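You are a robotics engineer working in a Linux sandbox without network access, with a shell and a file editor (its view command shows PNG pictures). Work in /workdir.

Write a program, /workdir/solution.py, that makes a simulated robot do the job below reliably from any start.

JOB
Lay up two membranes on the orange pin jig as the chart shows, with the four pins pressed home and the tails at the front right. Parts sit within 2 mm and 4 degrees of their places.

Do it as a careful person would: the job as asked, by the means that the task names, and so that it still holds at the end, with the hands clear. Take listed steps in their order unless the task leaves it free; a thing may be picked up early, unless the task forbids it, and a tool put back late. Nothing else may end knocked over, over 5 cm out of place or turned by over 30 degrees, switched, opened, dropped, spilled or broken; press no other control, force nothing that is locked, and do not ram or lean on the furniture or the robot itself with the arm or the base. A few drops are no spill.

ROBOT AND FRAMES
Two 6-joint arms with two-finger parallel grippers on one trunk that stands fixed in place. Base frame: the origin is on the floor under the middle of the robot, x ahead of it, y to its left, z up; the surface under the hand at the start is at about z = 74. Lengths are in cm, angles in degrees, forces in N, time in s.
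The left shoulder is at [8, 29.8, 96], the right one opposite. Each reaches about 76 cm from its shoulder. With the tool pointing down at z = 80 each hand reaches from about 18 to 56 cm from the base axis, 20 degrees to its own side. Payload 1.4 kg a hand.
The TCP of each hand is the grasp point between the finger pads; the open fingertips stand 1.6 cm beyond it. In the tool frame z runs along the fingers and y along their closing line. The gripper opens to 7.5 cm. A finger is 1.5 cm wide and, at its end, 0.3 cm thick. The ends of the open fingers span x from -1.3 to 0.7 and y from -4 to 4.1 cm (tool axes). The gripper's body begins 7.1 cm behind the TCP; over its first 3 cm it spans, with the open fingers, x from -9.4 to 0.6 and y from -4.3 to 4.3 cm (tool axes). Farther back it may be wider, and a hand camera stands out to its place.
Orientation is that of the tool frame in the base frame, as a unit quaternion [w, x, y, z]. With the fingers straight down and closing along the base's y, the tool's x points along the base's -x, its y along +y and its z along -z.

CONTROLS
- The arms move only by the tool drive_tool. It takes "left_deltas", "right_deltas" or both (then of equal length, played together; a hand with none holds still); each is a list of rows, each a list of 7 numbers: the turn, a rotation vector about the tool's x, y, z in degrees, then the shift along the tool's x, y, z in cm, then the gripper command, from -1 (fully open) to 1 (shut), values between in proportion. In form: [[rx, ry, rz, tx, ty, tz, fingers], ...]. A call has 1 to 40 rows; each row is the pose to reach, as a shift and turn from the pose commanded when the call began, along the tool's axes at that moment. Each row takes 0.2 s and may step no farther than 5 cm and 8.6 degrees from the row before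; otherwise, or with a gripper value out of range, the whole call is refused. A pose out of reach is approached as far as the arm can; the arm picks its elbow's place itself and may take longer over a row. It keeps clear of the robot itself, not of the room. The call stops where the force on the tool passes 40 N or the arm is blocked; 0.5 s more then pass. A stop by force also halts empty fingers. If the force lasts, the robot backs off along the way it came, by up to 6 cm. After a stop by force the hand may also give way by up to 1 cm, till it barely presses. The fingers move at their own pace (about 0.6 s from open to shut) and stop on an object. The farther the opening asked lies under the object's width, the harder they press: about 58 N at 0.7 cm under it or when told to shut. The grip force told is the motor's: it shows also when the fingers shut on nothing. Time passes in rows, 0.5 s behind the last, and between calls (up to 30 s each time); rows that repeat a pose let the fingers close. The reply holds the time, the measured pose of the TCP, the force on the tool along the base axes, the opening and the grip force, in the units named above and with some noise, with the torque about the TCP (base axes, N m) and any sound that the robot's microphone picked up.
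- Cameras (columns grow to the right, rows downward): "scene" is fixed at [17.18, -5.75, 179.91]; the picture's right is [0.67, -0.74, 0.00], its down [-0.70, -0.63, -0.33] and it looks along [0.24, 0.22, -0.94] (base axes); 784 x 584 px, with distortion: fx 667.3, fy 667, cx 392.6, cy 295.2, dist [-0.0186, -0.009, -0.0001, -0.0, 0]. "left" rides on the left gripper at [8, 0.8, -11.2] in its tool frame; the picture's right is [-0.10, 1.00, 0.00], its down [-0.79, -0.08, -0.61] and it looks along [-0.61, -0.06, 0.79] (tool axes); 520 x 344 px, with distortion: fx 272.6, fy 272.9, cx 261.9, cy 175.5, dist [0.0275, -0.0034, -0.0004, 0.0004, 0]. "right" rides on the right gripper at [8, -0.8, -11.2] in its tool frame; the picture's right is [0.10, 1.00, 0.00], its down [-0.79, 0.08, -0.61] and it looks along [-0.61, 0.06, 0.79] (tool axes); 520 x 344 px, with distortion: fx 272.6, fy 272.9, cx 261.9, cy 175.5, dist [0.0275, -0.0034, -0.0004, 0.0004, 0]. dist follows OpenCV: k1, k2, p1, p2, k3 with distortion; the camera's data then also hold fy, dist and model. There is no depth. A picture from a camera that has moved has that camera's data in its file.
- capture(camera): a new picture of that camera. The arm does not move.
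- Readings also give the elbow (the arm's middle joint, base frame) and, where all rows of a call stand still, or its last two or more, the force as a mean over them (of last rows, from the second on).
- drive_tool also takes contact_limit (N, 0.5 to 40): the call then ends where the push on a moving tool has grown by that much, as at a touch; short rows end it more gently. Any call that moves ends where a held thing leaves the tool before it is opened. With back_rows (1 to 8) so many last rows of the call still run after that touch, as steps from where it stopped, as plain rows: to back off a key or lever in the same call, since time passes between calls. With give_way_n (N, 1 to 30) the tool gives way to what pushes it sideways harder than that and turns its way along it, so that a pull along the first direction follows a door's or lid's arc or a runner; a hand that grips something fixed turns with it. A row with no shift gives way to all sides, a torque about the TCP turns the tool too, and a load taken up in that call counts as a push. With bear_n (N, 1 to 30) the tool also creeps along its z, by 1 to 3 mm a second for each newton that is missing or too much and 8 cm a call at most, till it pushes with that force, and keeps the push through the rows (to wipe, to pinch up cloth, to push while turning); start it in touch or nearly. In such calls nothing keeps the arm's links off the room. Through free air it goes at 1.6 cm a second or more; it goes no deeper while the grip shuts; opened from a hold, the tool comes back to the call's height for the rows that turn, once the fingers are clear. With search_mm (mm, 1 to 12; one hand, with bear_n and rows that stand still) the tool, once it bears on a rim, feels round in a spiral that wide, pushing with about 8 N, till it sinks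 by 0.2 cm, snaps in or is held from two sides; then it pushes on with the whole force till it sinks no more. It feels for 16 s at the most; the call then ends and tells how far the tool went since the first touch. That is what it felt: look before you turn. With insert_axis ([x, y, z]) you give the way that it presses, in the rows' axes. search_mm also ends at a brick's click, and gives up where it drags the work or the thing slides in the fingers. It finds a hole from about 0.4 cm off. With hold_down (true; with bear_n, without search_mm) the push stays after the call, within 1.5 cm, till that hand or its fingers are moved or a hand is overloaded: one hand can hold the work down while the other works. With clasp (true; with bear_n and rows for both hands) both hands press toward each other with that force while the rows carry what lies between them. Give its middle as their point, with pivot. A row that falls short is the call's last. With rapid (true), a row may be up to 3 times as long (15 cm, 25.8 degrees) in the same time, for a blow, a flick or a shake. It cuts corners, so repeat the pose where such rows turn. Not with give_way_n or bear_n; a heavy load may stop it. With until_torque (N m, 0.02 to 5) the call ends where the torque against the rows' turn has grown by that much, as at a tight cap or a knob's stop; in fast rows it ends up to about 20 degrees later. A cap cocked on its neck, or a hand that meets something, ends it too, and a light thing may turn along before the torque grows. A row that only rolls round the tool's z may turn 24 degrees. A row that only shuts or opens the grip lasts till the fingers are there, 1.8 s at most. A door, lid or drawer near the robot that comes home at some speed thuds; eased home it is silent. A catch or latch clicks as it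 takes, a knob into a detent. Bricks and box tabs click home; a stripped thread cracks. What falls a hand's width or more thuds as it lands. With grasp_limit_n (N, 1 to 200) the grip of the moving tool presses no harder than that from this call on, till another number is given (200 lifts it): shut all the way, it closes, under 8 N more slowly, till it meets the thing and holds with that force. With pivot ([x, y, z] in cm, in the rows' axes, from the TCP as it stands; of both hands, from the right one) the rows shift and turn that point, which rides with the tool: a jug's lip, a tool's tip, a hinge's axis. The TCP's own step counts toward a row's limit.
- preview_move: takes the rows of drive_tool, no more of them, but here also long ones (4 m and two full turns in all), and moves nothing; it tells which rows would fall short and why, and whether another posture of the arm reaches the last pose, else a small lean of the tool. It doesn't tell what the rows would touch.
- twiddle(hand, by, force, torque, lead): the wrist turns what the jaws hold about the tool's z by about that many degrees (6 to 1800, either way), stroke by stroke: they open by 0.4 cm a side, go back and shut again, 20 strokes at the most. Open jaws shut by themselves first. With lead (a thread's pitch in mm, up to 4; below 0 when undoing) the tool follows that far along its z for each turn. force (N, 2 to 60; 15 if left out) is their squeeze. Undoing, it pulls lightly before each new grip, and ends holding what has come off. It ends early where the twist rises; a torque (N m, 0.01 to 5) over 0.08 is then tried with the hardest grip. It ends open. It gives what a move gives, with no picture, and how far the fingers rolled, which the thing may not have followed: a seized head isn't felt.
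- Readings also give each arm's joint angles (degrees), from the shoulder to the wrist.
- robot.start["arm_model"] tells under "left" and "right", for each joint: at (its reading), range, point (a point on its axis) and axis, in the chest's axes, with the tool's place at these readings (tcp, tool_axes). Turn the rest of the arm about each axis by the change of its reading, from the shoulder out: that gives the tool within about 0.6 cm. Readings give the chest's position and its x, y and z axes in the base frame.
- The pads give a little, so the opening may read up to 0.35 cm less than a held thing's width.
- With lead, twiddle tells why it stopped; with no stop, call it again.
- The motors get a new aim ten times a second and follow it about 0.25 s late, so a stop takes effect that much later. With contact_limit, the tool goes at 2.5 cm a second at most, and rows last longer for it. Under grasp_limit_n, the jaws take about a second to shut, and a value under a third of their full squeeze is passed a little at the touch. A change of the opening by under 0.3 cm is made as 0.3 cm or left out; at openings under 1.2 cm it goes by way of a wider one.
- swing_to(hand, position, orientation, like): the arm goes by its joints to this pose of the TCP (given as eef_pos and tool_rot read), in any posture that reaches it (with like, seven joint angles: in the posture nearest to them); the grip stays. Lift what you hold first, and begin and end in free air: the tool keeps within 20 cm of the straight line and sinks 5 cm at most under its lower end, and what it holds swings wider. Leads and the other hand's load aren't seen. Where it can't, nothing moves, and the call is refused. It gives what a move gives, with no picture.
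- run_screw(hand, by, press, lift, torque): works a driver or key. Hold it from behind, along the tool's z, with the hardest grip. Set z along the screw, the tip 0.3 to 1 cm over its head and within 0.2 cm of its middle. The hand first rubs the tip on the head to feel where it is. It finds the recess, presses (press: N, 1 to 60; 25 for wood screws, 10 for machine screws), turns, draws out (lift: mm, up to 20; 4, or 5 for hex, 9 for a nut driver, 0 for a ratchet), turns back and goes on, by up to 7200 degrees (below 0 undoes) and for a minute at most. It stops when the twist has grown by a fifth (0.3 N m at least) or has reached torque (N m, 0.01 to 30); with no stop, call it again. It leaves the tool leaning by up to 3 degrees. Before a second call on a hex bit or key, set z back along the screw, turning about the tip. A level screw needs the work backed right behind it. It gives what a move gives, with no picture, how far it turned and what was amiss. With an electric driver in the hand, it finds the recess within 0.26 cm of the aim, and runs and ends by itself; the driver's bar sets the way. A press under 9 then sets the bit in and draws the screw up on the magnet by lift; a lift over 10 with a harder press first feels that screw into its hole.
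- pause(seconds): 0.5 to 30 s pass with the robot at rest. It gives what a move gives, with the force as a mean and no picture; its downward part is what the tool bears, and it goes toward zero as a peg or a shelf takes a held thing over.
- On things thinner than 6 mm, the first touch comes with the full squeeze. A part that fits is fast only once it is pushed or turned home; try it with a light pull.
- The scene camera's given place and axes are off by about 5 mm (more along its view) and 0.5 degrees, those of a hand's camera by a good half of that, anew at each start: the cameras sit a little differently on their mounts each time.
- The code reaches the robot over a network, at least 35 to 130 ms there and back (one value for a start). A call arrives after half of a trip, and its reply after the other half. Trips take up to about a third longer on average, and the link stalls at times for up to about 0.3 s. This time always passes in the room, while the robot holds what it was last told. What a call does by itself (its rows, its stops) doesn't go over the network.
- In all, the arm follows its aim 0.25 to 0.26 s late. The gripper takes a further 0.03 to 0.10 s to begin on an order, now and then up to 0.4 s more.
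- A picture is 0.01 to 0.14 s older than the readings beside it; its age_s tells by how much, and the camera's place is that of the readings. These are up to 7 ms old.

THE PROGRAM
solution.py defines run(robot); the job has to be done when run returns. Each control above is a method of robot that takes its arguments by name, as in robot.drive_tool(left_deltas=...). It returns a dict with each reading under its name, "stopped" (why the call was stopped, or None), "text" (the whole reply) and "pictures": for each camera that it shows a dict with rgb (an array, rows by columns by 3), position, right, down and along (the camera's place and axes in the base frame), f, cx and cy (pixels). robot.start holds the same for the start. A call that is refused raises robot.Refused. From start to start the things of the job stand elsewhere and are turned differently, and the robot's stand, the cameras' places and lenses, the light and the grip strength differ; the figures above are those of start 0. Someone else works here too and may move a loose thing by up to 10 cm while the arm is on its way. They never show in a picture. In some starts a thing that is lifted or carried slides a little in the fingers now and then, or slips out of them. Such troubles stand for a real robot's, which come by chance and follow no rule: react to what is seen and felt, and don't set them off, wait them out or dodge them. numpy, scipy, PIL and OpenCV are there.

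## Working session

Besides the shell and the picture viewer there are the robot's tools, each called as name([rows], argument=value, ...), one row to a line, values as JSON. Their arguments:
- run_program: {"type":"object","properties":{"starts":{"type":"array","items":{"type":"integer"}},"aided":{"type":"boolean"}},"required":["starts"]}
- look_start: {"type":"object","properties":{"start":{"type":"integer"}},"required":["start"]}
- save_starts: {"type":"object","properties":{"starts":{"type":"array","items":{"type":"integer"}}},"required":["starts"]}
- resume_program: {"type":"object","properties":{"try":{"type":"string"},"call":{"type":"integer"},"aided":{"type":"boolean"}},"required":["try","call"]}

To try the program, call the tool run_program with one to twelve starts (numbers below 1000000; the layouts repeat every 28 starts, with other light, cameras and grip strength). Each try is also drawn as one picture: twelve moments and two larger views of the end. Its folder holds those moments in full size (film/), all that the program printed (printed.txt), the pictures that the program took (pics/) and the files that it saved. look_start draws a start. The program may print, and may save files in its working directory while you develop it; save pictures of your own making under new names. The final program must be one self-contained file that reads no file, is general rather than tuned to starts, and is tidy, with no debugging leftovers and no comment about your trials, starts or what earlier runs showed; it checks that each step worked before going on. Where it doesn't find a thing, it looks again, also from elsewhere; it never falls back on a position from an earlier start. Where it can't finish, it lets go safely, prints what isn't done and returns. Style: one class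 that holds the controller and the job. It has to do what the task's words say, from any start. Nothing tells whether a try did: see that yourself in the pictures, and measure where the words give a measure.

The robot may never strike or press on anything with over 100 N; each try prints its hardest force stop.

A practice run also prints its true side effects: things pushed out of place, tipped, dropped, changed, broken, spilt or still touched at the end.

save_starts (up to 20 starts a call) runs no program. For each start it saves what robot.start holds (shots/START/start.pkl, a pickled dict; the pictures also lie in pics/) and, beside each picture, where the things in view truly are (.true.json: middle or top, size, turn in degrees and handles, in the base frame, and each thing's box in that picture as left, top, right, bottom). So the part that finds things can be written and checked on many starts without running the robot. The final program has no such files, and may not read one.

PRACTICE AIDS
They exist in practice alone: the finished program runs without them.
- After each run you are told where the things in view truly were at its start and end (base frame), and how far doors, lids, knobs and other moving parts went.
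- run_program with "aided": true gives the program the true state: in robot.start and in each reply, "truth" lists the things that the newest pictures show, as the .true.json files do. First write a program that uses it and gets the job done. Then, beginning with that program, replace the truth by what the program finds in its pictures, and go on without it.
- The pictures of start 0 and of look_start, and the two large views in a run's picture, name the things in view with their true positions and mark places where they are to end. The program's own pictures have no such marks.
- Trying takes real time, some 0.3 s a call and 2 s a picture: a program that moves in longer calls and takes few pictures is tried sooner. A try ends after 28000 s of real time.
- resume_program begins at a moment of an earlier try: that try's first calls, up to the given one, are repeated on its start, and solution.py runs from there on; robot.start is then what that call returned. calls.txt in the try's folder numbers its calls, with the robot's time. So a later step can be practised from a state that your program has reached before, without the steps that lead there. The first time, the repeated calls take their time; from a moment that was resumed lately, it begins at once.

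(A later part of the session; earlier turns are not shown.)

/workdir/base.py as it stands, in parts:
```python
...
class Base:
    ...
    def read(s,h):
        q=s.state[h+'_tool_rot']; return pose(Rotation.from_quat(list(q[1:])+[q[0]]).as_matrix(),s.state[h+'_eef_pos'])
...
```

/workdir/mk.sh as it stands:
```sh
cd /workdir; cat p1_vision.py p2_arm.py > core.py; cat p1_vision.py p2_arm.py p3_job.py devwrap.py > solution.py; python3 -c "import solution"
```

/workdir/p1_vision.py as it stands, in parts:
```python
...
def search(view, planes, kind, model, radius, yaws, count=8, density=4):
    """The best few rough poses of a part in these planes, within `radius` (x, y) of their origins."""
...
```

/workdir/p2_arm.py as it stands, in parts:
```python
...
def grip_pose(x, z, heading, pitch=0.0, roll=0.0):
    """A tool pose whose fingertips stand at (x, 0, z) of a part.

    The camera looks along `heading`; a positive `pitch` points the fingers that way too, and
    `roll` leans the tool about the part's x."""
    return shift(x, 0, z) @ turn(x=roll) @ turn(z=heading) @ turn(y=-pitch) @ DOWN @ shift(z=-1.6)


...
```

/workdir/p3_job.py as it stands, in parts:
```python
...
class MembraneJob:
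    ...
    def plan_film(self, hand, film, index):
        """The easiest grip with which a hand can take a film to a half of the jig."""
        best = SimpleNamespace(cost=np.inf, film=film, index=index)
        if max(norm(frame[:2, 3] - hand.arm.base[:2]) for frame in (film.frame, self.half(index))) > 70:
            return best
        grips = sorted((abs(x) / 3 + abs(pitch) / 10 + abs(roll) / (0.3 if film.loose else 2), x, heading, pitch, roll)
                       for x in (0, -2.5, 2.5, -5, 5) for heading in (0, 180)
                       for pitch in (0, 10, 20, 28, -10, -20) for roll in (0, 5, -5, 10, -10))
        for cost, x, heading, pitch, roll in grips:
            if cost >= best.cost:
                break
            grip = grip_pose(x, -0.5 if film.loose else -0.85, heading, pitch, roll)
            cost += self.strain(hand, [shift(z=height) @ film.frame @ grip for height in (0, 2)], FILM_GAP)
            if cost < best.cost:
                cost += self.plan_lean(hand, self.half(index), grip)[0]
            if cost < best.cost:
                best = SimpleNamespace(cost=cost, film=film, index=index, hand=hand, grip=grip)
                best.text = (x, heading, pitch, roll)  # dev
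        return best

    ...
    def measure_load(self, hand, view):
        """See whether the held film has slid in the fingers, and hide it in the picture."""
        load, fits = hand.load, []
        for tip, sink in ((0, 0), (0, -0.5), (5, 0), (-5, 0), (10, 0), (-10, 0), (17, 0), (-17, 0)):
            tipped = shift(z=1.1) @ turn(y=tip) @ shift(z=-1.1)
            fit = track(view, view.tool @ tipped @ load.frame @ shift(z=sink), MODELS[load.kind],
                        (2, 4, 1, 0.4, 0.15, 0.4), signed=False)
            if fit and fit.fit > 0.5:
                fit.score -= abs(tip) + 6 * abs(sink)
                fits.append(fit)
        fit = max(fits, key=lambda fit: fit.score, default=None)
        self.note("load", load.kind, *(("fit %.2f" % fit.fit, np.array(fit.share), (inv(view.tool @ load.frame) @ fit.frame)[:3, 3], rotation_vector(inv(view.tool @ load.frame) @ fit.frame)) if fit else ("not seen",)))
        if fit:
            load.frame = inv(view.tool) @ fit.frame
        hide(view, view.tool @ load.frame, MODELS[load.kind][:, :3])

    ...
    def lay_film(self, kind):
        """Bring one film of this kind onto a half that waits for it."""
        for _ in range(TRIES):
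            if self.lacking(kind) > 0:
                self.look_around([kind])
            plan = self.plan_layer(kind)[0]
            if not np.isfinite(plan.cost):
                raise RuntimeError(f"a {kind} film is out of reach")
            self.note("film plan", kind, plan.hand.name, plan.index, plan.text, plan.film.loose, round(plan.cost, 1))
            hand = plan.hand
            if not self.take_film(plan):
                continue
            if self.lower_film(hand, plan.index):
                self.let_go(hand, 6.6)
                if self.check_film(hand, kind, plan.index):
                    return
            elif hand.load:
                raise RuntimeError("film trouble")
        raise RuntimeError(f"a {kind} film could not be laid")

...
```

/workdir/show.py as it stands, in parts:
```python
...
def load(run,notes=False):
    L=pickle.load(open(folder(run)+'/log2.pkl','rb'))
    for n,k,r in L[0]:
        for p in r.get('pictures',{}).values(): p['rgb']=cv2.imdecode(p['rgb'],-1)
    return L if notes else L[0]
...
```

run_program(starts=[25,21], aided=true)

```text
start 25: the program ran to its end; ended at 74 s after 54 calls; force stops 1, the hardest at 40 N; side effects: none; picture: runs/022_start25/film.png
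truly, at the start (base frame, cm): pin jig middle [47.1, 5.0, 74.6], turned 92.0 degrees; clear keypad film middle [34.7, 33.6, 76.0], turned -89.0 degrees; green keypad film middle [43.7, 33.7, 76.0], turned -89.0 degrees; white spacer film middle [52.7, 35.7, 76.0], turned -89.0 degrees; white spacer film middle [35.6, -22.4, 76.0], turned -82.0 degrees; clear keypad film middle [44.8, -23.0, 76.0], turned -82.0 degrees; green keypad film middle [53.7, -21.7, 76.0], turned -82.0 degrees; register pin middle [34.0, 9.5, 75.5], turned -38.0 degrees; register pin middle [33.2, 0.4, 75.7], turned -86.0 degrees; register pin middle [33.4, -3.0, 75.7], turned -86.0 degrees; register pin middle [33.7, -6.4, 75.7], turned -86.0 degrees; pin block middle [33.3, -1.3, 74.6], turned -86.0 degrees; film rest middle [44.6, -21.1, 75.0], turned -82.0 degrees; film rest middle [43.7, 35.6, 75.0], turned -89.0 degrees
truly, at the end (base frame, cm): pin jig middle [48.3, 4.2, 74.6], turned 98.0 degrees; clear keypad film middle [34.7, 33.6, 76.0], turned -89.0 degrees; green keypad film middle [43.7, 33.7, 76.0], turned -89.0 degrees; white spacer film middle [52.7, 35.7, 76.0], turned -89.0 degrees; white spacer film middle [35.6, -22.4, 76.0], turned -82.0 degrees; clear keypad film middle [44.8, -23.0, 76.0], turned -82.0 degrees; green keypad film middle [53.7, -21.7, 76.0], turned -82.0 degrees; register pin middle [34.0, 9.5, 75.5], turned -38.0 degrees; register pin middle [31.7, 1.7, 75.7], turned -93.0 degrees; register pin middle [31.5, -1.7, 75.7], turned -90.0 degrees; register pin middle [31.3, -5.1, 75.7], turned -87.0 degrees; film rest middle [43.7, 35.6, 75.0], turned -89.0 degrees; film rest middle [44.6, -21.1, 75.0], turned -82.0 degrees

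start 21: the program ran to its end; ended at 60 s after 39 calls; force stops 0; side effects: none; picture: runs/022_start21/film.png
truly, at the start (base frame, cm): pin jig middle [53.5, 19.0, 74.6], turned -90.0 degrees; clear keypad film middle [43.9, 47.8, 76.0], turned -73.0 degrees; green keypad film middle [52.6, 50.4, 76.0], turned -73.0 degrees; white spacer film middle [60.7, 54.8, 76.0], turned -73.0 degrees; white spacer film middle [48.7, -11.5, 76.0], turned -94.0 degrees; clear keypad film middle [57.5, -14.1, 76.0], turned -94.0 degrees; green keypad film middle [66.5, -14.8, 76.0], turned -94.0 degrees; register pin middle [38.1, 15.4, 75.7], turned -86.0 degrees; register pin middle [38.3, 12.0, 75.7], turned -86.0 degrees; register pin middle [38.5, 8.6, 75.7], turned -86.0 degrees; register pin middle [38.8, 5.2, 75.7], turned -86.0 degrees; pin block middle [38.4, 10.3, 74.6], turned -86.0 degrees; film rest middle [52.0, 52.2, 75.0], turned -73.0 degrees
truly, at the end (base frame, cm): pin jig middle [53.5, 19.0, 74.6], turned -90.0 degrees; clear keypad film middle [43.9, 47.8, 76.0], turned -73.0 degrees; green keypad film middle [52.6, 50.4, 76.0], turned -73.0 degrees; white spacer film middle [60.7, 54.8, 76.0], turned -73.0 degrees; white spacer film middle [46.4, -10.4, 76.0], turned -96.0 degrees; clear keypad film middle [55.4, -13.2, 76.0], turned -96.0 degrees; green keypad film middle [64.4, -14.0, 76.0], turned -96.0 degrees; register pin middle [38.1, 15.4, 75.7], turned -86.0 degrees; register pin middle [38.3, 12.0, 75.7], turned -86.0 degrees; register pin middle [38.5, 8.6, 75.7], turned -86.0 degrees; register pin middle [38.8, 5.2, 75.7], turned -86.0 degrees; film rest middle [52.0, 52.2, 75.0], turned -73.0 degrees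; pin block middle [38.4, 10.3, 74.6], turned -86.0 degrees
```

```bash
cd /workdir && for r in runs/022_*; do echo $r; grep -v -e survey -e mount $r/out.txt | cut -c1-190; done
```

```text
runs/022_start21
7 measure right jig fit 0.98 n 361 [1.   0.97 1.   0.  ] tilt 4.6 d [ 0.08 -1.13 -0.37] moved [ 0. -0.  0.] 0.0
10 measure left jig fit 1.00 n 399 [1. 1. 1. 0.] tilt 0.8 d [-0.84  0.33  0.2 ] moved [0. 0. 0.] 0.0
13 measure right white fit 0.95 n 215 [1.   0.92 0.94 0.  ] tilt 3.5 d [0. 0. 0.] moved [ 1.    1.08 -0.1 ] 0.3
16 measure right white fit 0.98 n 192 [1.   0.98 1.   0.  ] tilt 1.6 d [0. 0. 0.] moved [ 0.48 -0.06  0.13] -0.5
18 measure right white fit 0.98 n 157 [1.   0.97 0.   0.  ] tilt 1.7 d [0. 0. 0.] moved [-0.15 -0.03 -0.22] -0.1
20 measure right white fit 0.99 n 153 [1.   0.99 0.   0.  ] tilt 1.8 d [0. 0. 0.] moved [-0.21 -0.15 -0.02] 0.1
22 measure right white fit 1.00 n 153 [1. 1. 0. 0.] tilt 1.7 d [0. 0. 0.] moved [-0.15 -0.06  0.  ] 0.2
24 measure right white fit 1.00 n 153 [1. 1. 0. 0.] tilt 1.6 d [0. 0. 0.] moved [-0.06 -0.03 -0.02] 0.1
24 approached 4 0.03 0.34 [ 0.16 -0.31  0.1 ] False [6.3, -1.9, 5.8]
True
down [5.0, -1.9, 5.7] [-0.06, 0.15, -0.01] 0.0
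tool [0.31 4.65 0.22]
bear [-1.0, -4.8, 14.1] [-0.18, 0.19, 0.0] 0.0
29 measure right white fit 1.00 n 153 [1. 1. 0. 0.] tilt 1.6 d [0. 0. 0.] moved [-0.02 -0.07 -0.16] -0.0
tool [0.31 4.66 0.23]
31 measure right white fit 1.00 n 154 [1. 1. 0. 0.] tilt 1.6 d [0. 0. 0.] moved [-0.09 -0.12  0.08] 0.2
tool [0.32 4.55 0.2 ] [4.7, -4.5, 14.7]
33 measure right white fit 0.99 n 148 [1.   0.98 0.   0.  ] tilt 1.7 d [0. 0. 0.] moved [-0.18 -0.3   0.1 ] -0.1
tool [0.33 4.43 0.21] [6.1, -5.8, 14.5]
35 measure right white fit 1.00 n 146 [1. 1. 0. 0.] tilt 1.6 d [0. 0. 0.] moved [-0.44 -0.53  0.1 ] -0.3
tool [0.32 4.22 0.22] [5.5, -3.1, 10.2]
cpu 12
runs/022_start25
7 measure right jig fit 1.00 n 444 [1. 1. 1. 0.] tilt 3.8 d [-1.02  1.54  0.23] moved [-0. -0.  0.] 0.0
10 measure left jig fit 1.00 n 420 [1. 1. 1. 0.] tilt 2.6 d [-1.03  0.36  0.07] moved [-0.  0.  0.] -0.0
13 measure right jig fit 1.00 n 360 [1. 1. 1. 0.] tilt 1.0 d [ 0.   -0.   -0.26] moved [-0.18 -0.19 -0.  ] -0.0
16 measure right jig fit 1.00 n 295 [1. 1. 1. 0.] tilt 0.2 d [0.   0.   0.01] moved [ 0.07 -0.02  0.  ] -0.1
20 measure right jig fit 1.00 n 152 [1. 1. 1. 0.] tilt 0.8 d [ 0.    0.   -0.09] moved [-0.05  0.29  0.  ] 0.4
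24 measure right jig fit 1.00 n 331 [1. 1. 1. 0.] tilt 1.5 d [0.   0.   0.11] moved [-0.01 -0.62  0.  ] -0.5
27 measure right jig fit 1.00 n 320 [1. 1. 1. 0.] tilt 1.6 d [ 0.    0.   -0.15] moved [0.1  0.83 0.  ] 0.3
29 measure right jig fit 1.00 n 190 [1. 1. 1. 0.] tilt 0.2 d [-0.    0.    0.08] moved [0.19 0.22 0.  ] 0.3
31 measure right jig fit 1.00 n 135 [1. 1. 1. 0.] tilt 0.3 d [0.   0.   0.16] moved [-0.04  0.01  0.  ] -0.0
33 measure right jig fit 0.99 n 139 [1.   1.   0.97 0.  ] tilt 0.6 d [ 0.  -0.   0.3] moved [-0.14  0.24 -0.  ] 0.0
33 approached 3 1.12 0.12 [ 0.57  0.39 -0.23] True [0.3, -0.6, 27.4]
   # 34 drive_tool ['stopped in row 1 (right hand): the force on the tool passed its limit at 40 N (the readings are from after the stop); the commanded pose is now the measured one']
shut [-8.1, -3.5, 6.2] [0.09, -0.13, 0.04] 1.6
36 measure right jig fit 0.99 n 141 [1.   1.   0.95 0.  ] tilt 0.9 d [ 0.    0.   -0.45] moved [-0.04 -0.49  0.  ] -0.3
up2 [4.1, 3.5, -1.9] [-0.02, -0.06, -0.02] 0.0
up4 [0.3, 0.8, -2.4] [-0.04, -0.06, 0.01] 0.0
cpu 9
```

```bash
cd /workdir && python3 show.py 22_25 3 1 13 16 20 24 31 33 36 22_21:29 35
```

```text
(no output)
```

View /workdir/pics/a.png

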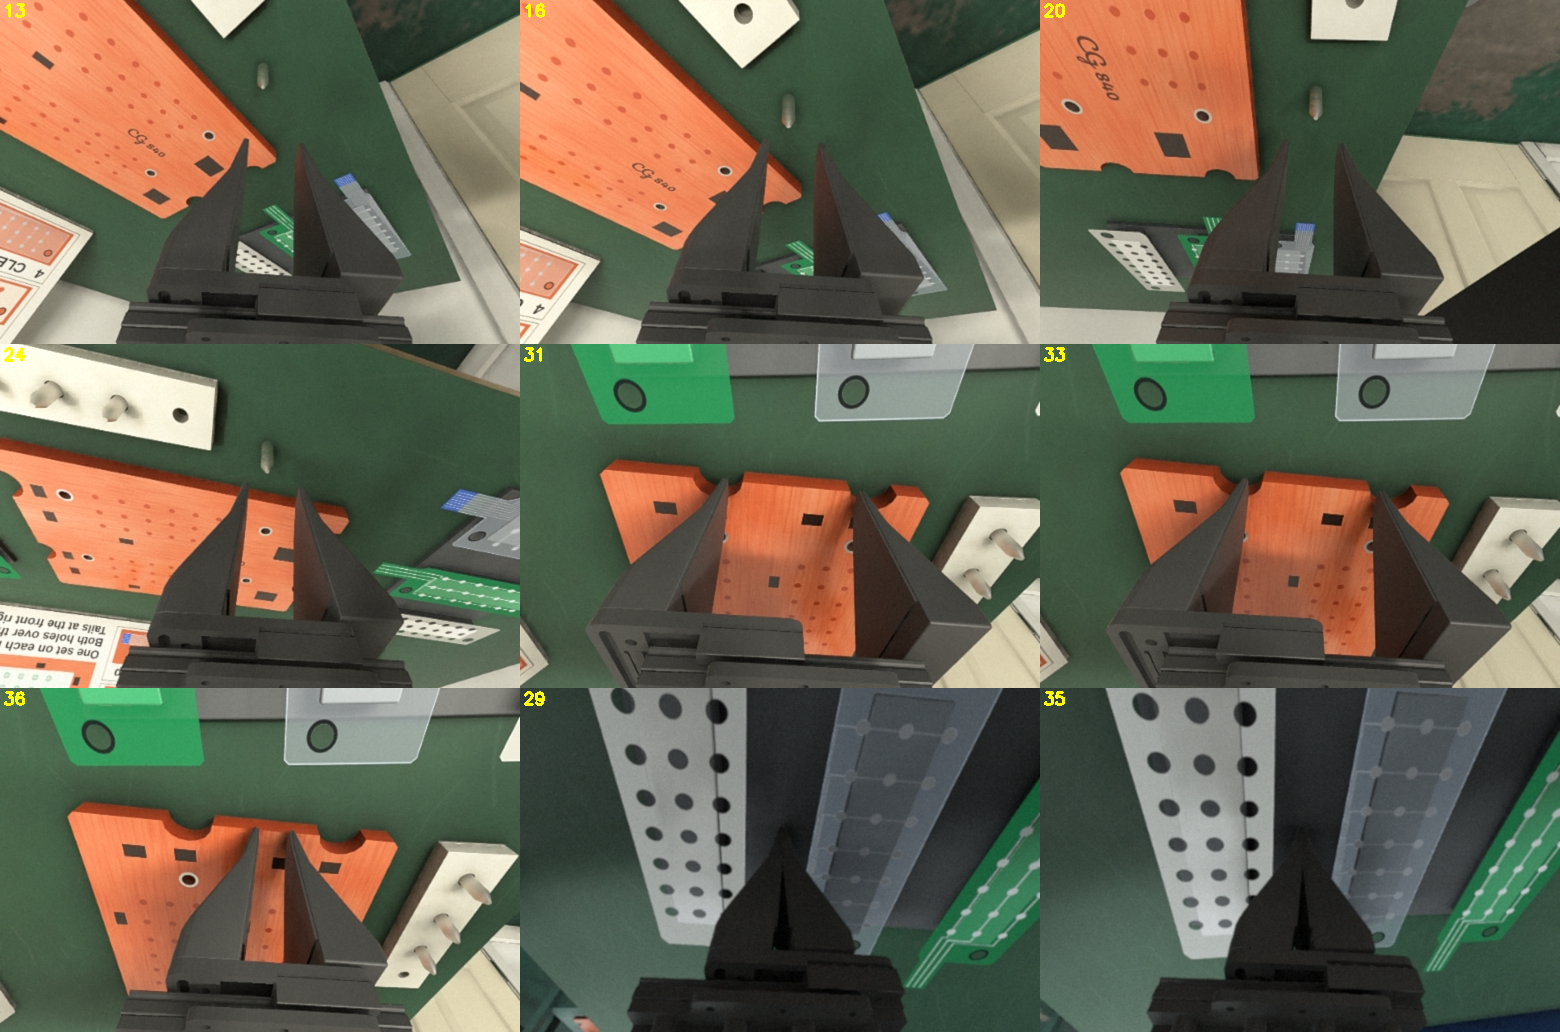

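```bash
cd /workdir && python3 - <<'E'
s=open('p3_job.py').read()
s=s.replace('''            grip = grip_pose(x, -0.5 if film.loose else -0.85, heading, pitch, roll)
''','''            grip = grip_pose(x, -0.5 if film.loose else abs(roll) / 60 - 0.85, heading, pitch, roll)
''')
open('p3_job.py','w').write(s)
E
sh mk.sh; cat > rep.py <<'E'
"""python3 rep.py RUN : a digest of each try"""
import sys,glob,re,numpy as np
for f in sorted(glob.glob('/workdir/runs/%03d_start*'%int(sys.argv[1])),key=lambda f:int(f.split('start')[1])):
    L=open(f+'/out.txt').read().split('\n'); print('==',f.split('/')[-1],L[-2])
    pins=[];line=''
    for l in L:
        w=l.split()
        if len(w)<2: continue
        if w[1:3]==['pin','plan']: pins.append(w[5][0]+':')
        elif w[1]=='over': pins[-1]+='o'
        elif w[1]=='pecked': pins[-1]+='.'
        elif w[1]=='pressed': pins[-1]+='S' if w[2]=='True' else 'p'
    print('  pins',' '.join(pins))
    looks=0
    for l in L:
        w=l.split()
        if len(w)<2: continue
        if w[1]=='holes': looks+=1; last=l[l.index('['):]
        if w[1:3]==['film','plan']: print('  ',l.replace('film plan ',''),end='' ); looks=0; last=''
        elif w[1]=='laid': print(' | looks',looks,re.sub(r' +',' ',last),'->',w[4],re.sub(r' +',' ',l[l.rindex('['):]))
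        elif w[1] in('slipped','empty','stray','hung','haul','pull') or 'failed' in l or 'not seen' in l or l.startswith(('Not','Trace')) or ('#' in l and not re.search('snap|click|search|sank|bear|felt',l)): print('\n    !',l[:200],end='')
    print()
E
```

```text
(no output)
```

run_program(starts=[1,3,7,9,13,14], aided=true)

```text
start 1: the program ran to its end; ended at 291 s after 224 calls; force stops 0; side effects: none; picture: runs/023_start1/film.png
truly, at the start (base frame, cm): pin jig middle [53.5, -1.0, 74.6], turned -90.0 degrees; clear keypad film middle [38.1, 28.1, 76.0], turned -82.0 degrees; green keypad film middle [47.0, 29.4, 76.0], turned -82.0 degrees; white spacer film middle [55.7, 32.5, 76.0], turned -82.0 degrees; white spacer film middle [41.7, -27.5, 76.0], turned -99.0 degrees; clear keypad film middle [50.3, -30.9, 76.0], turned -99.0 degrees; green keypad film middle [59.1, -32.4, 76.0], turned -99.0 degrees; register pin middle [37.2, 6.4, 75.7], turned -95.0 degrees; register pin middle [37.0, 3.0, 75.7], turned -95.0 degrees; register pin middle [36.7, -0.4, 75.7], turned -95.0 degrees; register pin middle [36.4, -3.8, 75.7], turned -95.0 degrees; pin block middle [36.8, 1.3, 74.6], turned -95.0 degrees; film rest middle [50.6, -29.0, 75.0], turned -99.0 degrees; film rest middle [46.8, 31.3, 75.0], turned -82.0 degrees
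truly, at the end (base frame, cm): pin jig middle [53.6, -1.0, 74.6], turned -90.0 degrees; clear keypad film middle [38.1, 28.1, 76.0], turned -82.0 degrees; green keypad film middle [49.3, -1.7, 75.2], turned -90.0 degrees; white spacer film middle [60.1, 33.1, 74.3], turned -82.0 degrees; white spacer film middle [49.4, 0.2, 75.3], turned -90.0 degrees; clear keypad film middle [50.3, -30.9, 76.0], turned -99.0 degrees; green keypad film middle [57.8, -1.7, 75.2], turned -90.0 degrees; register pin middle [59.1, 8.1, 75.7], turned -110.0 degrees; register pin middle [50.7, 8.1, 75.7], turned -110.0 degrees; register pin middle [50.7, -7.7, 75.7], turned -67.0 degrees; register pin middle [59.1, -7.7, 75.7], turned -67.0 degrees; film rest middle [46.8, 31.3, 75.0], turned -82.0 degrees; film rest middle [50.6, -29.0, 75.0], turned -99.0 degrees; pin block middle [36.8, 1.2, 74.6], turned -95.0 degrees
truly, parts that move: door turns from 0 (shut) to 100 (open) degrees: 0 at the start, 0 to 0 on the way, 0 at the end
Not finished: a white film is out of reach

start 3: the program ran to its end; ended at 161 s after 130 calls; force stops 0; side effects: lu pin0 on the floor; picture: runs/023_start3/film.png
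truly, at the start (base frame, cm): pin jig middle [43.5, 9.0, 74.6], turned -90.0 degrees; clear keypad film middle [29.4, 36.8, 76.0], turned -89.0 degrees; green keypad film middle [38.4, 36.9, 76.0], turned -89.0 degrees; white spacer film middle [47.4, 39.0, 76.0], turned -89.0 degrees; white spacer film middle [36.1, -18.6, 76.0], turned -103.0 degrees; clear keypad film middle [44.4, -22.5, 76.0], turned -103.0 degrees; green keypad film middle [53.2, -24.6, 76.0], turned -103.0 degrees; register pin middle [29.2, 17.0, 75.7], turned -87.0 degrees; register pin middle [29.3, 13.6, 75.7], turned -87.0 degrees; register pin middle [29.5, 10.2, 75.7], turned -87.0 degrees; register pin middle [29.7, 6.8, 75.7], turned -87.0 degrees; pin block middle [29.4, 11.9, 74.6], turned -87.0 degrees; film rest middle [38.4, 38.8, 75.0], turned -89.0 degrees; film rest middle [44.9, -20.7, 75.0], turned -103.0 degrees; lay-up chart middle [71.7, 17.2, 87.3], turned -87.0 degrees; digital scale middle [59.8, -75.0, 96.9], turned -90.0 degrees
truly, at the end (base frame, cm): pin jig middle [43.5, 9.0, 74.6], turned -90.0 degrees; clear keypad film middle [29.4, 36.8, 76.0], turned -89.0 degrees; green keypad film middle [38.4, 36.9, 76.0], turned -89.0 degrees; white spacer film middle [47.4, 39.0, 76.0], turned -89.0 degrees; white spacer film middle [36.1, -18.6, 76.0], turned -103.0 degrees; clear keypad film middle [44.4, -22.5, 76.0], turned -103.0 degrees; green keypad film middle [53.2, -24.6, 76.0], turned -103.0 degrees; register pin middle [22.6, 18.8, 75.2], turned -112.0 degrees; register pin middle [49.0, 18.1, 75.7], turned -66.0 degrees; register pin middle [49.0, 2.3, 75.7], turned -78.0 degrees; register pin middle [40.7, 18.1, 75.7], turned -62.0 degrees;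 pin block middle [29.4, 11.8, 74.6], turned -87.0 degrees; film rest middle [38.4, 38.8, 75.0], turned -89.0 degrees; film rest middle [44.9, -20.7, 75.0], turned -103.0 degrees; lay-up chart middle [71.7, 17.2, 87.3], turned -87.0 degrees
truly, parts that move: door lever turns from 0 (shut) to 40 (open) degrees: -0 at the start, -0 to -0 on the way, -0 at the end
Not finished: no pin can be brought to a bush

start 7: the program ran to its end; ended at 400 s after 344 calls; force stops 0; side effects: none; picture: runs/023_start7/film.png
truly, at the start (base frame, cm): pin jig middle [48.5, 9.0, 74.6], turned -90.0 degrees; clear keypad film middle [34.6, 42.4, 76.0], turned -118.0 degrees; green keypad film middle [42.5, 38.1, 76.0], turned -118.0 degrees; white spacer film middle [51.3, 35.5, 76.0], turned -118.0 degrees; white spacer film middle [36.9, -19.1, 76.0], turned -92.0 degrees; clear keypad film middle [45.8, -21.3, 76.0], turned -92.0 degrees; green keypad film middle [54.8, -21.7, 76.0], turned -92.0 degrees; register pin middle [33.3, 16.1, 75.7], turned -102.0 degrees; register pin middle [32.6, 12.8, 75.7], turned -102.0 degrees; register pin middle [31.9, 9.4, 75.7], turned -102.0 degrees; register pin middle [31.3, 6.1, 75.7], turned -102.0 degrees; pin block middle [32.3, 11.1, 74.6], turned -102.0 degrees; film rest middle [45.9, -19.4, 75.0], turned -92.0 degrees; film rest middle [43.4, 39.8, 75.0], turned -118.0 degrees; lay-up chart middle [72.6, 11.0, 87.3], turned -82.0 degrees
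truly, at the end (base frame, cm): pin jig middle [48.5, 9.0, 74.6], turned -90.0 degrees; clear keypad film middle [52.7, 8.3, 75.4], turned -90.0 degrees; green keypad film middle [52.7, 8.3, 75.2], turned -90.0 degrees; white spacer film middle [52.7, 10.3, 75.3], turned -90.0 degrees; white spacer film middle [44.4, 10.2, 75.3], turned -90.0 degrees; clear keypad film middle [44.3, 8.3, 75.4], turned -90.0 degrees; green keypad film middle [44.3, 8.3, 75.2], turned -90.0 degrees; register pin middle [54.0, 18.1, 75.7], turned -107.0 degrees; register pin middle [54.0, 2.3, 75.7], turned -100.0 degrees; register pin middle [45.6, 18.1, 75.7], turned -95.0 degrees; register pin middle [45.6, 2.3, 75.7], turned -124.0 degrees; film rest middle [43.4, 39.8, 75.0], turned -118.0 degrees; pin block middle [32.3, 11.2, 74.6], turned -102.0 degrees; film rest middle [45.9, -19.4, 75.0], turned -92.0 degrees
truly, parts that move: door lever turns from 0 (shut) to 40 (open) degrees: -0 at the start, -0 to -0 on the way, -0 at the end

start 9: the program ran to its end; ended at 396 s after 305 calls; force stops 0; side effects: none; picture: runs/023_start9/film.png
truly, at the start (base frame, cm): pin jig middle [51.5, 10.2, 74.6], turned -80.0 degrees; clear keypad film middle [38.5, 37.1, 76.0], turned -86.0 degrees; green keypad film middle [47.5, 37.7, 76.0], turned -86.0 degrees; white spacer film middle [56.4, 40.2, 76.0], turned -86.0 degrees; white spacer film middle [39.1, -19.0, 76.0], turned -87.0 degrees; clear keypad film middle [48.1, -20.4, 76.0], turned -87.0 degrees; green keypad film middle [57.1, -19.9, 76.0], turned -87.0 degrees; register pin middle [35.5, 5.4, 75.7], turned -92.0 degrees; register pin middle [35.4, 2.0, 75.7], turned -92.0 degrees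; register pin middle [35.3, -1.4, 75.7], turned -92.0 degrees; register pin middle [35.2, -4.8, 75.7], turned -92.0 degrees; pin block middle [35.4, 0.3, 74.6], turned -92.0 degrees; film rest middle [48.0, -18.5, 75.0], turned -87.0 degrees; film rest middle [47.4, 39.6, 75.0], turned -86.0 degrees; lay-up chart middle [76.1, 13.5, 87.3], turned -89.0 degrees
truly, at the end (base frame, cm): pin jig middle [51.7, 10.0, 74.6], turned -79.0 degrees; clear keypad film middle [55.9, 10.1, 75.4], turned -79.0 degrees; green keypad film middle [55.9, 10.1, 75.2], turned -79.0 degrees; white spacer film middle [47.3, 10.4, 75.3], turned -79.0 degrees; white spacer film middle [55.5, 12.0, 75.3], turned -79.0 degrees; clear keypad film middle [47.7, 8.6, 75.4], turned -79.0 degrees; green keypad film middle [47.7, 8.6, 75.2], turned -79.0 degrees; register pin middle [58.3, 4.5, 75.7], turned -105.0 degrees; register pin middle [55.4, 20.0, 75.7], turned -104.0 degrees; register pin middle [47.1, 18.4, 75.7], turned -104.0 degrees; register pin middle [50.0, 2.9, 75.7], turned -115.0 degrees; film rest middle [47.4, 39.6, 75.0], turned -86.0 degrees; film rest middle [48.1, -18.5, 75.0], turned -87.0 degrees

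start 13: the program ran to its end; ended at 290 s after 257 calls; force stops 0; side effects: lu spacer0 is still touched; picture: runs/023_start13/film.png
truly, at the start (base frame, cm): pin jig middle [48.5, 4.0, 74.6], turned -90.0 degrees; clear keypad film middle [39.0, 32.7, 76.0], turned -75.0 degrees; green keypad film middle [47.7, 35.0, 76.0], turned -75.0 degrees; white spacer film middle [55.9, 39.2, 76.0], turned -75.0 degrees; white spacer film middle [35.2, -30.6, 76.0], turned -71.0 degrees; clear keypad film middle [44.4, -29.5, 76.0], turned -71.0 degrees; green keypad film middle [52.9, -26.6, 76.0], turned -71.0 degrees; register pin middle [32.8, 11.4, 75.7], turned -82.0 degrees; register pin middle [33.3, 8.1, 75.7], turned -82.0 degrees; register pin middle [33.8, 4.7, 75.7], turned -82.0 degrees; register pin middle [34.2, 1.4, 75.7], turned -82.0 degrees; pin block middle [33.5, 6.4, 74.6], turned -82.0 degrees; film rest middle [43.7, -27.7, 75.0], turned -71.0 degrees; door lever middle [8.9, 72.2, 102.1], turned to -0.0 degrees (shut 0.0, open 40.0); film rest middle [47.2, 36.9, 75.0], turned -75.0 degrees
truly, at the end (base frame, cm): pin jig middle [48.1, 0.3, 74.6], turned -87.0 degrees; clear keypad film middle [39.0, 32.7, 76.0], turned -75.0 degrees; green keypad film middle [52.4, -0.3, 75.2], turned -88.0 degrees; white spacer film middle [43.9, 1.3, 77.5], turned 93.0 degrees; white spacer film middle [35.2, -30.6, 76.0], turned -71.0 degrees; clear keypad film middle [44.4, -29.5, 76.0], turned -71.0 degrees; green keypad film middle [44.0, -0.6, 75.2], turned -88.0 degrees; register pin middle [53.9, -6.2, 75.7], turned -111.0 degrees; register pin middle [45.5, -6.6, 75.7], turned -62.0 degrees; pin block middle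 [33.5, 6.5, 74.6], turned -81.0 degrees; film rest middle [43.7, -27.7, 75.0], turned -71.0 degrees; lay-up chart middle [76.7, 1.8, 87.3], turned -92.0 degrees; film rest middle [47.2, 36.9, 75.0], turned -75.0 degrees
truly, parts that move: door lever turns from 0 (shut) to 40 (open) degrees: -0 at the start, -0 to -0 on the way, -0 at the end
Not finished: film trouble

start 14: the program ran to its end; ended at 321 s after 265 calls; force stops 0; side effects: none; picture: runs/023_start14/film.png
truly, at the start (base frame, cm): pin jig middle [43.5, 19.0, 74.6], turned -90.0 degrees; clear keypad film middle [35.3, 51.2, 76.0], turned -123.0 degrees; green keypad film middle [42.9, 46.3, 76.0], turned -123.0 degrees; white spacer film middle [51.5, 43.0, 76.0], turned -123.0 degrees; white spacer film middle [35.7, -6.4, 76.0], turned -102.0 degrees; clear keypad film middle [44.1, -10.1, 76.0], turned -102.0 degrees; green keypad film middle [52.9, -11.9, 76.0], turned -102.0 degrees; register pin middle [30.8, 29.1, 75.7], turned -98.0 degrees; register pin middle [30.3, 25.8, 75.7], turned -98.0 degrees; register pin middle [29.8, 22.4, 75.7], turned -98.0 degrees; register pin middle [29.3, 19.0, 75.7], turned -98.0 degrees; pin block middle [30.0, 24.1, 74.6], turned -98.0 degrees; film rest middle [44.5, -8.2, 75.0], turned -102.0 degrees; film rest middle [43.9, 47.9, 75.0], turned -123.0 degrees
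truly, at the end (base frame, cm): pin jig middle [43.5, 19.0, 74.6], turned -90.0 degrees; clear keypad film middle [47.7, 18.3, 75.4], turned -90.0 degrees; green keypad film middle [47.8, 18.3, 75.2], turned -90.0 degrees; white spacer film middle [39.3, 20.2, 75.3], turned -90.0 degrees; white spacer film middle [47.7, 20.1, 75.3], turned -90.0 degrees; clear keypad film middle [39.3, 18.3, 75.4], turned -90.0 degrees; green keypad film middle [39.4, 18.3, 75.2], turned -90.0 degrees; register pin middle [49.0, 28.1, 75.7], turned -99.0 degrees; register pin middle [49.0, 12.3, 75.7], turned -97.0 degrees; register pin middle [40.6, 28.1, 75.7], turned -70.0 degrees; register pin middle [40.6, 12.3, 75.7], turned -84.0 degrees; film rest middle [43.9, 47.9, 75.0], turned -123.0 degrees; pin block middle [30.0, 24.1, 74.6], turned -98.0 degrees; digital scale middle [59.8, -65.0, 96.9], turned -90.0 degrees
```

```bash
cd /workdir && python3 rep.py 23
```

```text
== 023_start1 cpu 45
  pins l:o.S r:o..o..S l:o.S r:o.S
   128 green left 0 (0, 0, 28, 0) False 2.8 | looks 4 [ 0.05 -0.04 1.65 0.05 -0.06 1.62] -> 0.94 [ 0.06 -0.04 0.05 0.06 0.04 0. ]
   153 green right 1 (5, 0, -10, 10) False 8.8 | looks 6 [-0.15 0.1 1.75 -0.15 0.1 1.66] -> 0.97 [ 0.08 0.03 0.14 0.08 0.06 -0.05]
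   183 white right 0 (0, 180, 20, 0) False 2.7 | looks 3 [ 0.13 -0. 1.46 0.13 -0.04 1.41] -> 0.94 [ 0.09 -0.01 0.2 0.09 0.04 0.2 ]
   206 white left 1 (-2.5, 180, -20, 5) False 8.0
    !    # 221 drive_tool ['stopped in row 1 (left hand): the held thing left the tool; the commanded pose is now the measured one']
    ! 221 slipped white 3.96 [54.03 35.23 83.83]   221 white left 1 (-2.5, 180, -20, 0) True 7.3
    ! Not finished: a white film is out of reach
== 023_start3 cpu 40
  pins l:o..S l:o.S l:o..o..S l:o

    ! 129 slipped pin 0.0 [28.39 15.54 83.49]
    ! Not finished: no pin can be brought to a bush
== 023_start7 cpu 67
  pins l:o.S l:o.S l:o..S l:o.S
   138 green left 1 (-2.5, 180, 0, 0) False 1.2 | looks 6 [-0.05 -0.08 1.01 -0.05 -0.08 1.05] -> 0.96 [-0.05 -0.08 -0.03 -0.05 -0.07 0.03]
   168 green right 0 (2.5, 180, 28, 0) False 4.4 | looks 6 [-0.04 -0.02 0.81 -0.04 0.03 0.79] -> 0.97 [ 0.02 0.02 0.01 0.02 -0.01 0.08]
   201 white left 1 (-2.5, 180, 0, 0) False 1.1
    !    # 212 drive_tool ['stopped in row 2 (left hand): the held thing left the tool; the commanded pose is now the measured one']
    ! 212 slipped white 4.82 [53.18 40.01 78.33]   212 white left 1 (-2.5, 180, 0, 0) True 1.1 | looks 4 [-0.09 -0. 1.08 -0.09 -0.02 1.01] -> 0.90 [-0.04 -0.06 0.16 -0.04 -0.11 0.31]
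   239 white right 0 (2.5, 180, 28, 0) False 3.6 | looks 6 [-0.08 -0.03 1.42 -0.09 0.03 0.79] -> 0.89 [-0.01 0.06 0.16 -0.01 0. 0.18]
   268 clear left 1 (-2.5, 180, 0, 0) False 1.1
    !    # 280 drive_tool ['stopped in row 1 (left hand): the held thing left the tool; the commanded pose is now the measured one']
    ! 280 slipped clear 2.39 [38.21 46.25 83.63]   280 clear left 1 (-2.5, 180, 0, 0) True 1.1   282 clear left 1 (-2.5, 180, 0, 0) True 1.1 | looks 7 [ 0.03 -0.08 1.03 0.03 -0.09 1.08] -> 0.65 [ 0.13 -0.08 0.33 0.13 -0.07 0.2 ]
   313 clear right 0 (2.5, 180, 28, 0) False 3.6 | looks 6 [0.04 0.08 1.51 0.04 0.06 1.48] -> 0.76 [-0.08 0.05 0.15 -0.08 0. 0.29]

== 023_start9 cpu 99
  pins l: l:o.S l:o..S l:o.S l:o.S
   135 green left 1 (-5, 180, 0, 0) False 2.1 | looks 7 [ 0.04 -0.07 1.2 0.04 -0.04 1.31] -> 0.94 [ 0.05 -0.03 -0. 0.05 -0.06 0.13]
   167 green right 0 (5, 0, -10, 0) False 6.5 | looks 4 [-0.01 0.08 1.42 -0.01 0.03 1.38] -> 0.96 [-0. -0.05 0.06 -0. 0.05 -0.04]
   193 white left 0 (0, 0, 0, 0) False 0.2 | looks 6 [ 0.01 -0.04 1.27 0.01 0.02 1.29] -> 0.92 [ 0.01 -0.04 0.2 0.01 0.04 0.15]
   222 white left 1 (0, 0, 28, 0) False 2.8   224 white left 1 (-2.5, 0, 28, 0) False 3.6 | looks 6 [-0.03 0.04 1.46 -0.03 0.08 1.55] -> 0.93 [-0.07 -0.01 0.2 -0.07 -0.05 0.15]
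   251 clear left 1 (-5, 180, 0, 0) False 2.1 | looks 3 [0.03 0.03 1.08 0.03 0. 1.22] -> 0.64 [ 0.14 -0.09 0.37 0.14 0.06 0.58]
   278 clear right 0 (5, 0, -20, 0) False 4.7 | looks 4 [-0.02 0.01 1.6 -0.02 0.03 1.59] -> 0.71 [-0.17 -0.02 0.12 -0.18 0.07 0.61]

== 023_start13 cpu 52
  pins l:o.S l:o..S l:o..o..o..S r:o.S
   145 green right 0 (0, 180, 20, 0) False 2.0 | looks 3 [0.05 0.04 1.16 0.05 0.01 1.23] -> 0.95 [0.04 0.06 0.02 0.04 0.04 0.04]
   173 green left 1 (-5, 180, 0, 0) False 2.1   177 green left 1 (-5, 180, 0, 0) False 2.1 | looks 5 [0.06 0.04 0.93 0.05 0.07 1.4 ] -> 0.96 [ 0.03 0.02 -0.09 0.02 -0.03 0.08]
   203 white left 0 (0, 0, 0, 0) False 0.5   207 white left 0 (0, 0, 0, 0) False 0.6
    ! Not finished: film trouble
== 023_start14 cpu 45
  pins l:o.S l:o.S l:o.S l:o.S
   108 green left 1 (0, 180, 0, 0) False 0.0 | looks 3 [-0.01 -0. 1.17 -0.01 -0. 1.33] -> 0.97 [-0.03 -0.04 -0.01 -0.03 -0.03 0.13]
   131 green right 0 (5, 180, 28, 0) False 4.5 | looks 5 [ 0.14 -0. 1.63 0.14 -0.03 1.69] -> 0.93 [-0.04 0.05 -0.02 -0.04 0.06 0.02]
   159 white left 1 (0, 0, 0, 0) False 0.1 | looks 6 [-0.02 -0.01 1.27 -0.02 -0.02 1.23] -> 0.91 [-0.01 -0.03 0.22 -0.01 -0.02 0.11]
   187 white left 0 (0, 180, 0, 0) False 0.2 | looks 4 [ 0. -0.03 1.18 0. 0.01 1.22] -> 0.93 [-0.03 -0.02 0.06 -0.03 0.02 0.2 ]
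   212 clear left 1 (0, 180, 0, 0) False 0.0 | looks 5 [-0.02 0.03 1.27 -0.02 0.03 1.23] -> 0.72 [-0.06 -0.03 0.17 -0.06 -0.06 0.65]
   237 clear left 0 (0, 0, 28, 0) False 3.0 | looks 4 [0.05 0.08 1.52 0.05 0.08 1.47] -> 0.73 [0.07 0.01 0.28 0.07 0.01 0.15]
```

```bash
cd /workdir && grep -E "survey white|white|haul" runs/023_start13/out.txt | cut -c1-170 | head -14; echo; sed -n '/^11[0-9] pin plan/,$p' runs/023_start3/out.txt | cut -c1-170 | tail -12; python3 - <<'E'
from show import *
for r,a,b in (('23_3',120,131),('23_1',215,224),('23_7',209,213),('23_7',276,281)):
    L=load(r)
    for i in range(a,b):
        l=L[i]
        if l[0]=='drive_tool':
            h=[k for k in l[1] if 'deltas' in k][0][:-7]; print(r,i,l[2]['t'],len(l[1][h+'_deltas']),l[2][h+'_eef_pos'],l[2][h+'_width'],l[2]['stopped'])
E
python3 show.py 23_3 3 0.75 125 130 23_1:223 224 23_13:4 206
```

```text
4 survey white (np.float64(0.94), np.float64(1.0), array([ 35.32, -30.95,  77.29]), -71.18326973975188)
4 survey white (np.float64(0.56), np.float64(1.0), array([39.44, 37.53, 76.4 ]), -77.64762920137352)
6 survey white (np.float64(0.98), np.float64(0.35), array([55.76, 36.44, 74.94]), 106.724905414475)
9 survey white (np.float64(0.73), np.float64(0.69), array([55.91, 36.33, 75.17]), 104.10122949742696)
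203 film plan white left 0 (0, 0, 0, 0) False 0.5
207 measure left white fit 0.86 n 197 [1. 1. 0. 0.] tilt 1.7 d [0. 0. 0.] moved [ 2.8  -0.89 -0.28] 0.7
207 film plan white left 0 (0, 0, 0, 0) False 0.6
209 measure left white fit 0.92 n 184 [1. 1. 0. 0.] tilt 1.4 d [0. 0. 0.] moved [ 0.17 -0.03 -0.  ] -0.0
211 measure left white fit 0.92 n 184 [1. 1. 0. 0.] tilt 1.3 d [0. 0. 0.] moved [ 0.08  0.   -0.03] 0.2
213 measure left white fit 0.92 n 184 [1. 1. 0. 0.] tilt 1.2 d [0. 0. 0.] moved [-0.03  0.04 -0.01] 0.0
215 load white fit 0.91 [1. 1. 0. 0.] [-0.02  0.01  0.03] [ 0.16  0.01 -0.56]
221 load white fit 0.84 [1.  0.9 0.  0. ] [-0.01  0.    0.01] [ 0.17  0.03 -0.  ]
223 load white fit 0.87 [0.97 0.95 0.   0.  ] [ 0.   -0.   -0.01] [ 0.28 -0.02  0.02]
225 load white fit 0.89 [0.92 0.98 0.06 0.  ] [-0.  0.  0.] [-0.19  0.05 -0.01]

118 pin plan 0 1 left 10 5.1 -143 0.5
121 measure left block fit 0.98 n 106 [1.   0.   0.92 0.  ] tilt 1.3 d [ 0.   0.  -0.3] moved [ 0.37 -0.39  0.  ] -0.2
123 measure left block fit 0.98 n 83 [1.   0.   0.78 0.  ] tilt 0.1 d [0.   0.   0.06] moved [0.1  0.01 0.  ] 0.2
125 measure left block fit 0.90 n 66 [1. 0. 0. 0.] tilt 0.7 d [0.   0.   0.16] moved [0.03 0.   0.  ] -0.0
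125 approached 2 -0.01 0.13 [ 0.32  0.87 -0.  ] False [-3.6, 0.6, 1.8]
127 measure left block fit 1.00 n 70 [1. 0. 1. 0.] tilt 0.2 d [0.   0.   0.03] moved [-0.01  0.01  0.  ] -0.1
127 pin [0.13 0.   3.13] [-0.16 -0.01 -0.99] 0.65
129 slipped pin 0.0 [28.39 15.54 83.49]
129 over bush [0. 0.] None
Not finished: no pin can be brought to a bush
cpu 40
23_3 120 152.9 5 [28.85, 15.09, 84.78] 2.65 None
23_3 122 154.9 5 [29.14, 15.06, 80.33] 2.65 None
23_3 124 156.3 3 [29.1, 15.48, 77.59] 2.65 None
23_3 126 158.3 4 [29.13, 15.45, 77.6] 0.65 None
23_3 128 159.9 3 [29.27, 15.4, 79.99] 0.65 None
23_3 129 160.9 2 [29.33, 15.28, 83.78] 0.0 None
23_1 215 283.4 2 [55.61, 35.63, 76.77] 7.06 None
23_1 217 286.1 4 [55.58, 35.67, 76.74] 5.5 None
23_1 219 287.2 2 [55.45, 35.59, 78.35] 5.5 None
23_1 220 288.3 2 [55.39, 35.6, 83.49] 5.57 None
23_1 221 289.3 1 [53.55, 35.58, 83.8] 3.96 stopped in row 1 (left hand): the held thing left the tool; the commanded pose is now the measured one
23_1 222 290.7 2 [53.64, 35.66, 83.58] 6.97 None
23_7 210 240.3 4 [52.46, 38.22, 76.45] 5.56 None
23_7 212 241.9 2 [52.43, 38.14, 78.34] 4.82 stopped in row 2 (left hand): the held thing left the tool; the commanded pose is now the measured one
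23_7 277 317.7 2 [36.43, 47.08, 78.51] 5.57 None
23_7 278 322.4 20 [23.89, -46.76, 98.03] 7.5 None
23_7 279 323.4 2 [36.4, 46.91, 83.76] 5.61 None
23_7 280 325.3 11 [37.46, 44.38, 83.79] 2.39 stopped in row 1 (left hand): the held thing left the tool; the commanded pose is now the measured oneTraceback (most recent call last):
  File "/workdir/show.py", line 22, in <module>
    im=np.array(list(L[i][2]['pictures'].values())[0]['rgb'])
                ~~~~~~~~~~~~~~~~~~~~~~~~~~~~~~~~~~^^^
IndexError: list index out of range
```

View /workdir/pics/a.png

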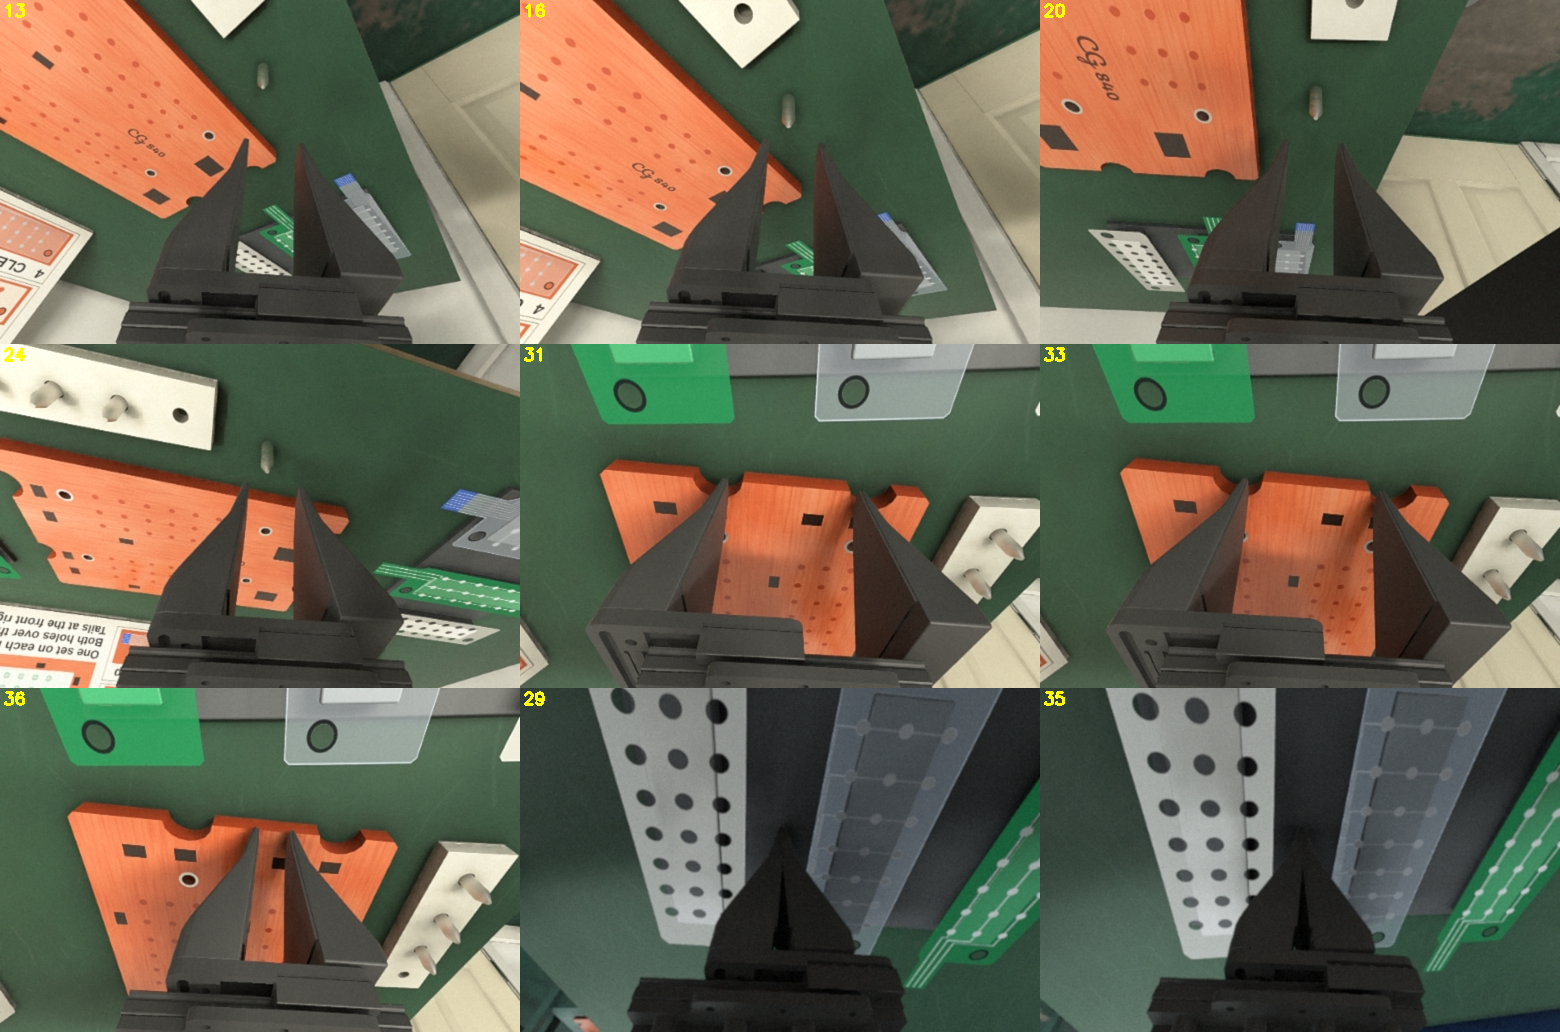

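```bash
cd /workdir && python3 show.py 23_3 3 0.7 127 130 23_1:223 23_13:4 6 9; sed -n 1,12p runs/023_start13/out.txt | cut -c1-150
```

```text
0 mount left [-0.48 -0.3  13.6 ]
0 mount right [-0.24 -0.54 13.98]
4 survey jig (np.float64(0.63), np.float64(1.0), array([48.64,  3.52, 76.85]), -90.2154119472518)
4 survey white (np.float64(0.94), np.float64(1.0), array([ 35.32, -30.95,  77.29]), -71.18326973975188)
4 survey white (np.float64(0.56), np.float64(1.0), array([39.44, 37.53, 76.4 ]), -77.64762920137352)
4 survey green (np.float64(0.8), np.float64(1.0), array([48.64, 39.31, 76.33]), -74.28511068729605)
4 survey green (np.float64(0.68), np.float64(1.0), array([ 52.62, -24.74,  77.01]), -71.10787265936777)
4 survey clear (np.float64(0.76), np.float64(1.0), array([39.49, 36.17, 76.71]), -74.62487951002866)
4 survey clear (np.float64(0.64), np.float64(1.0), array([ 43.79, -28.06,  77.39]), -70.72530845358062)
4 survey block (np.float64(0.83), np.float64(1.0), array([34.19,  7.37, 75.81]), -81.5913773445995)
6 mount left [-0.48 -0.31 13.57]
6 survey white (np.float64(0.98), np.float64(0.35), array([55.76, 36.44, 74.94]), 106.724905414475)
```

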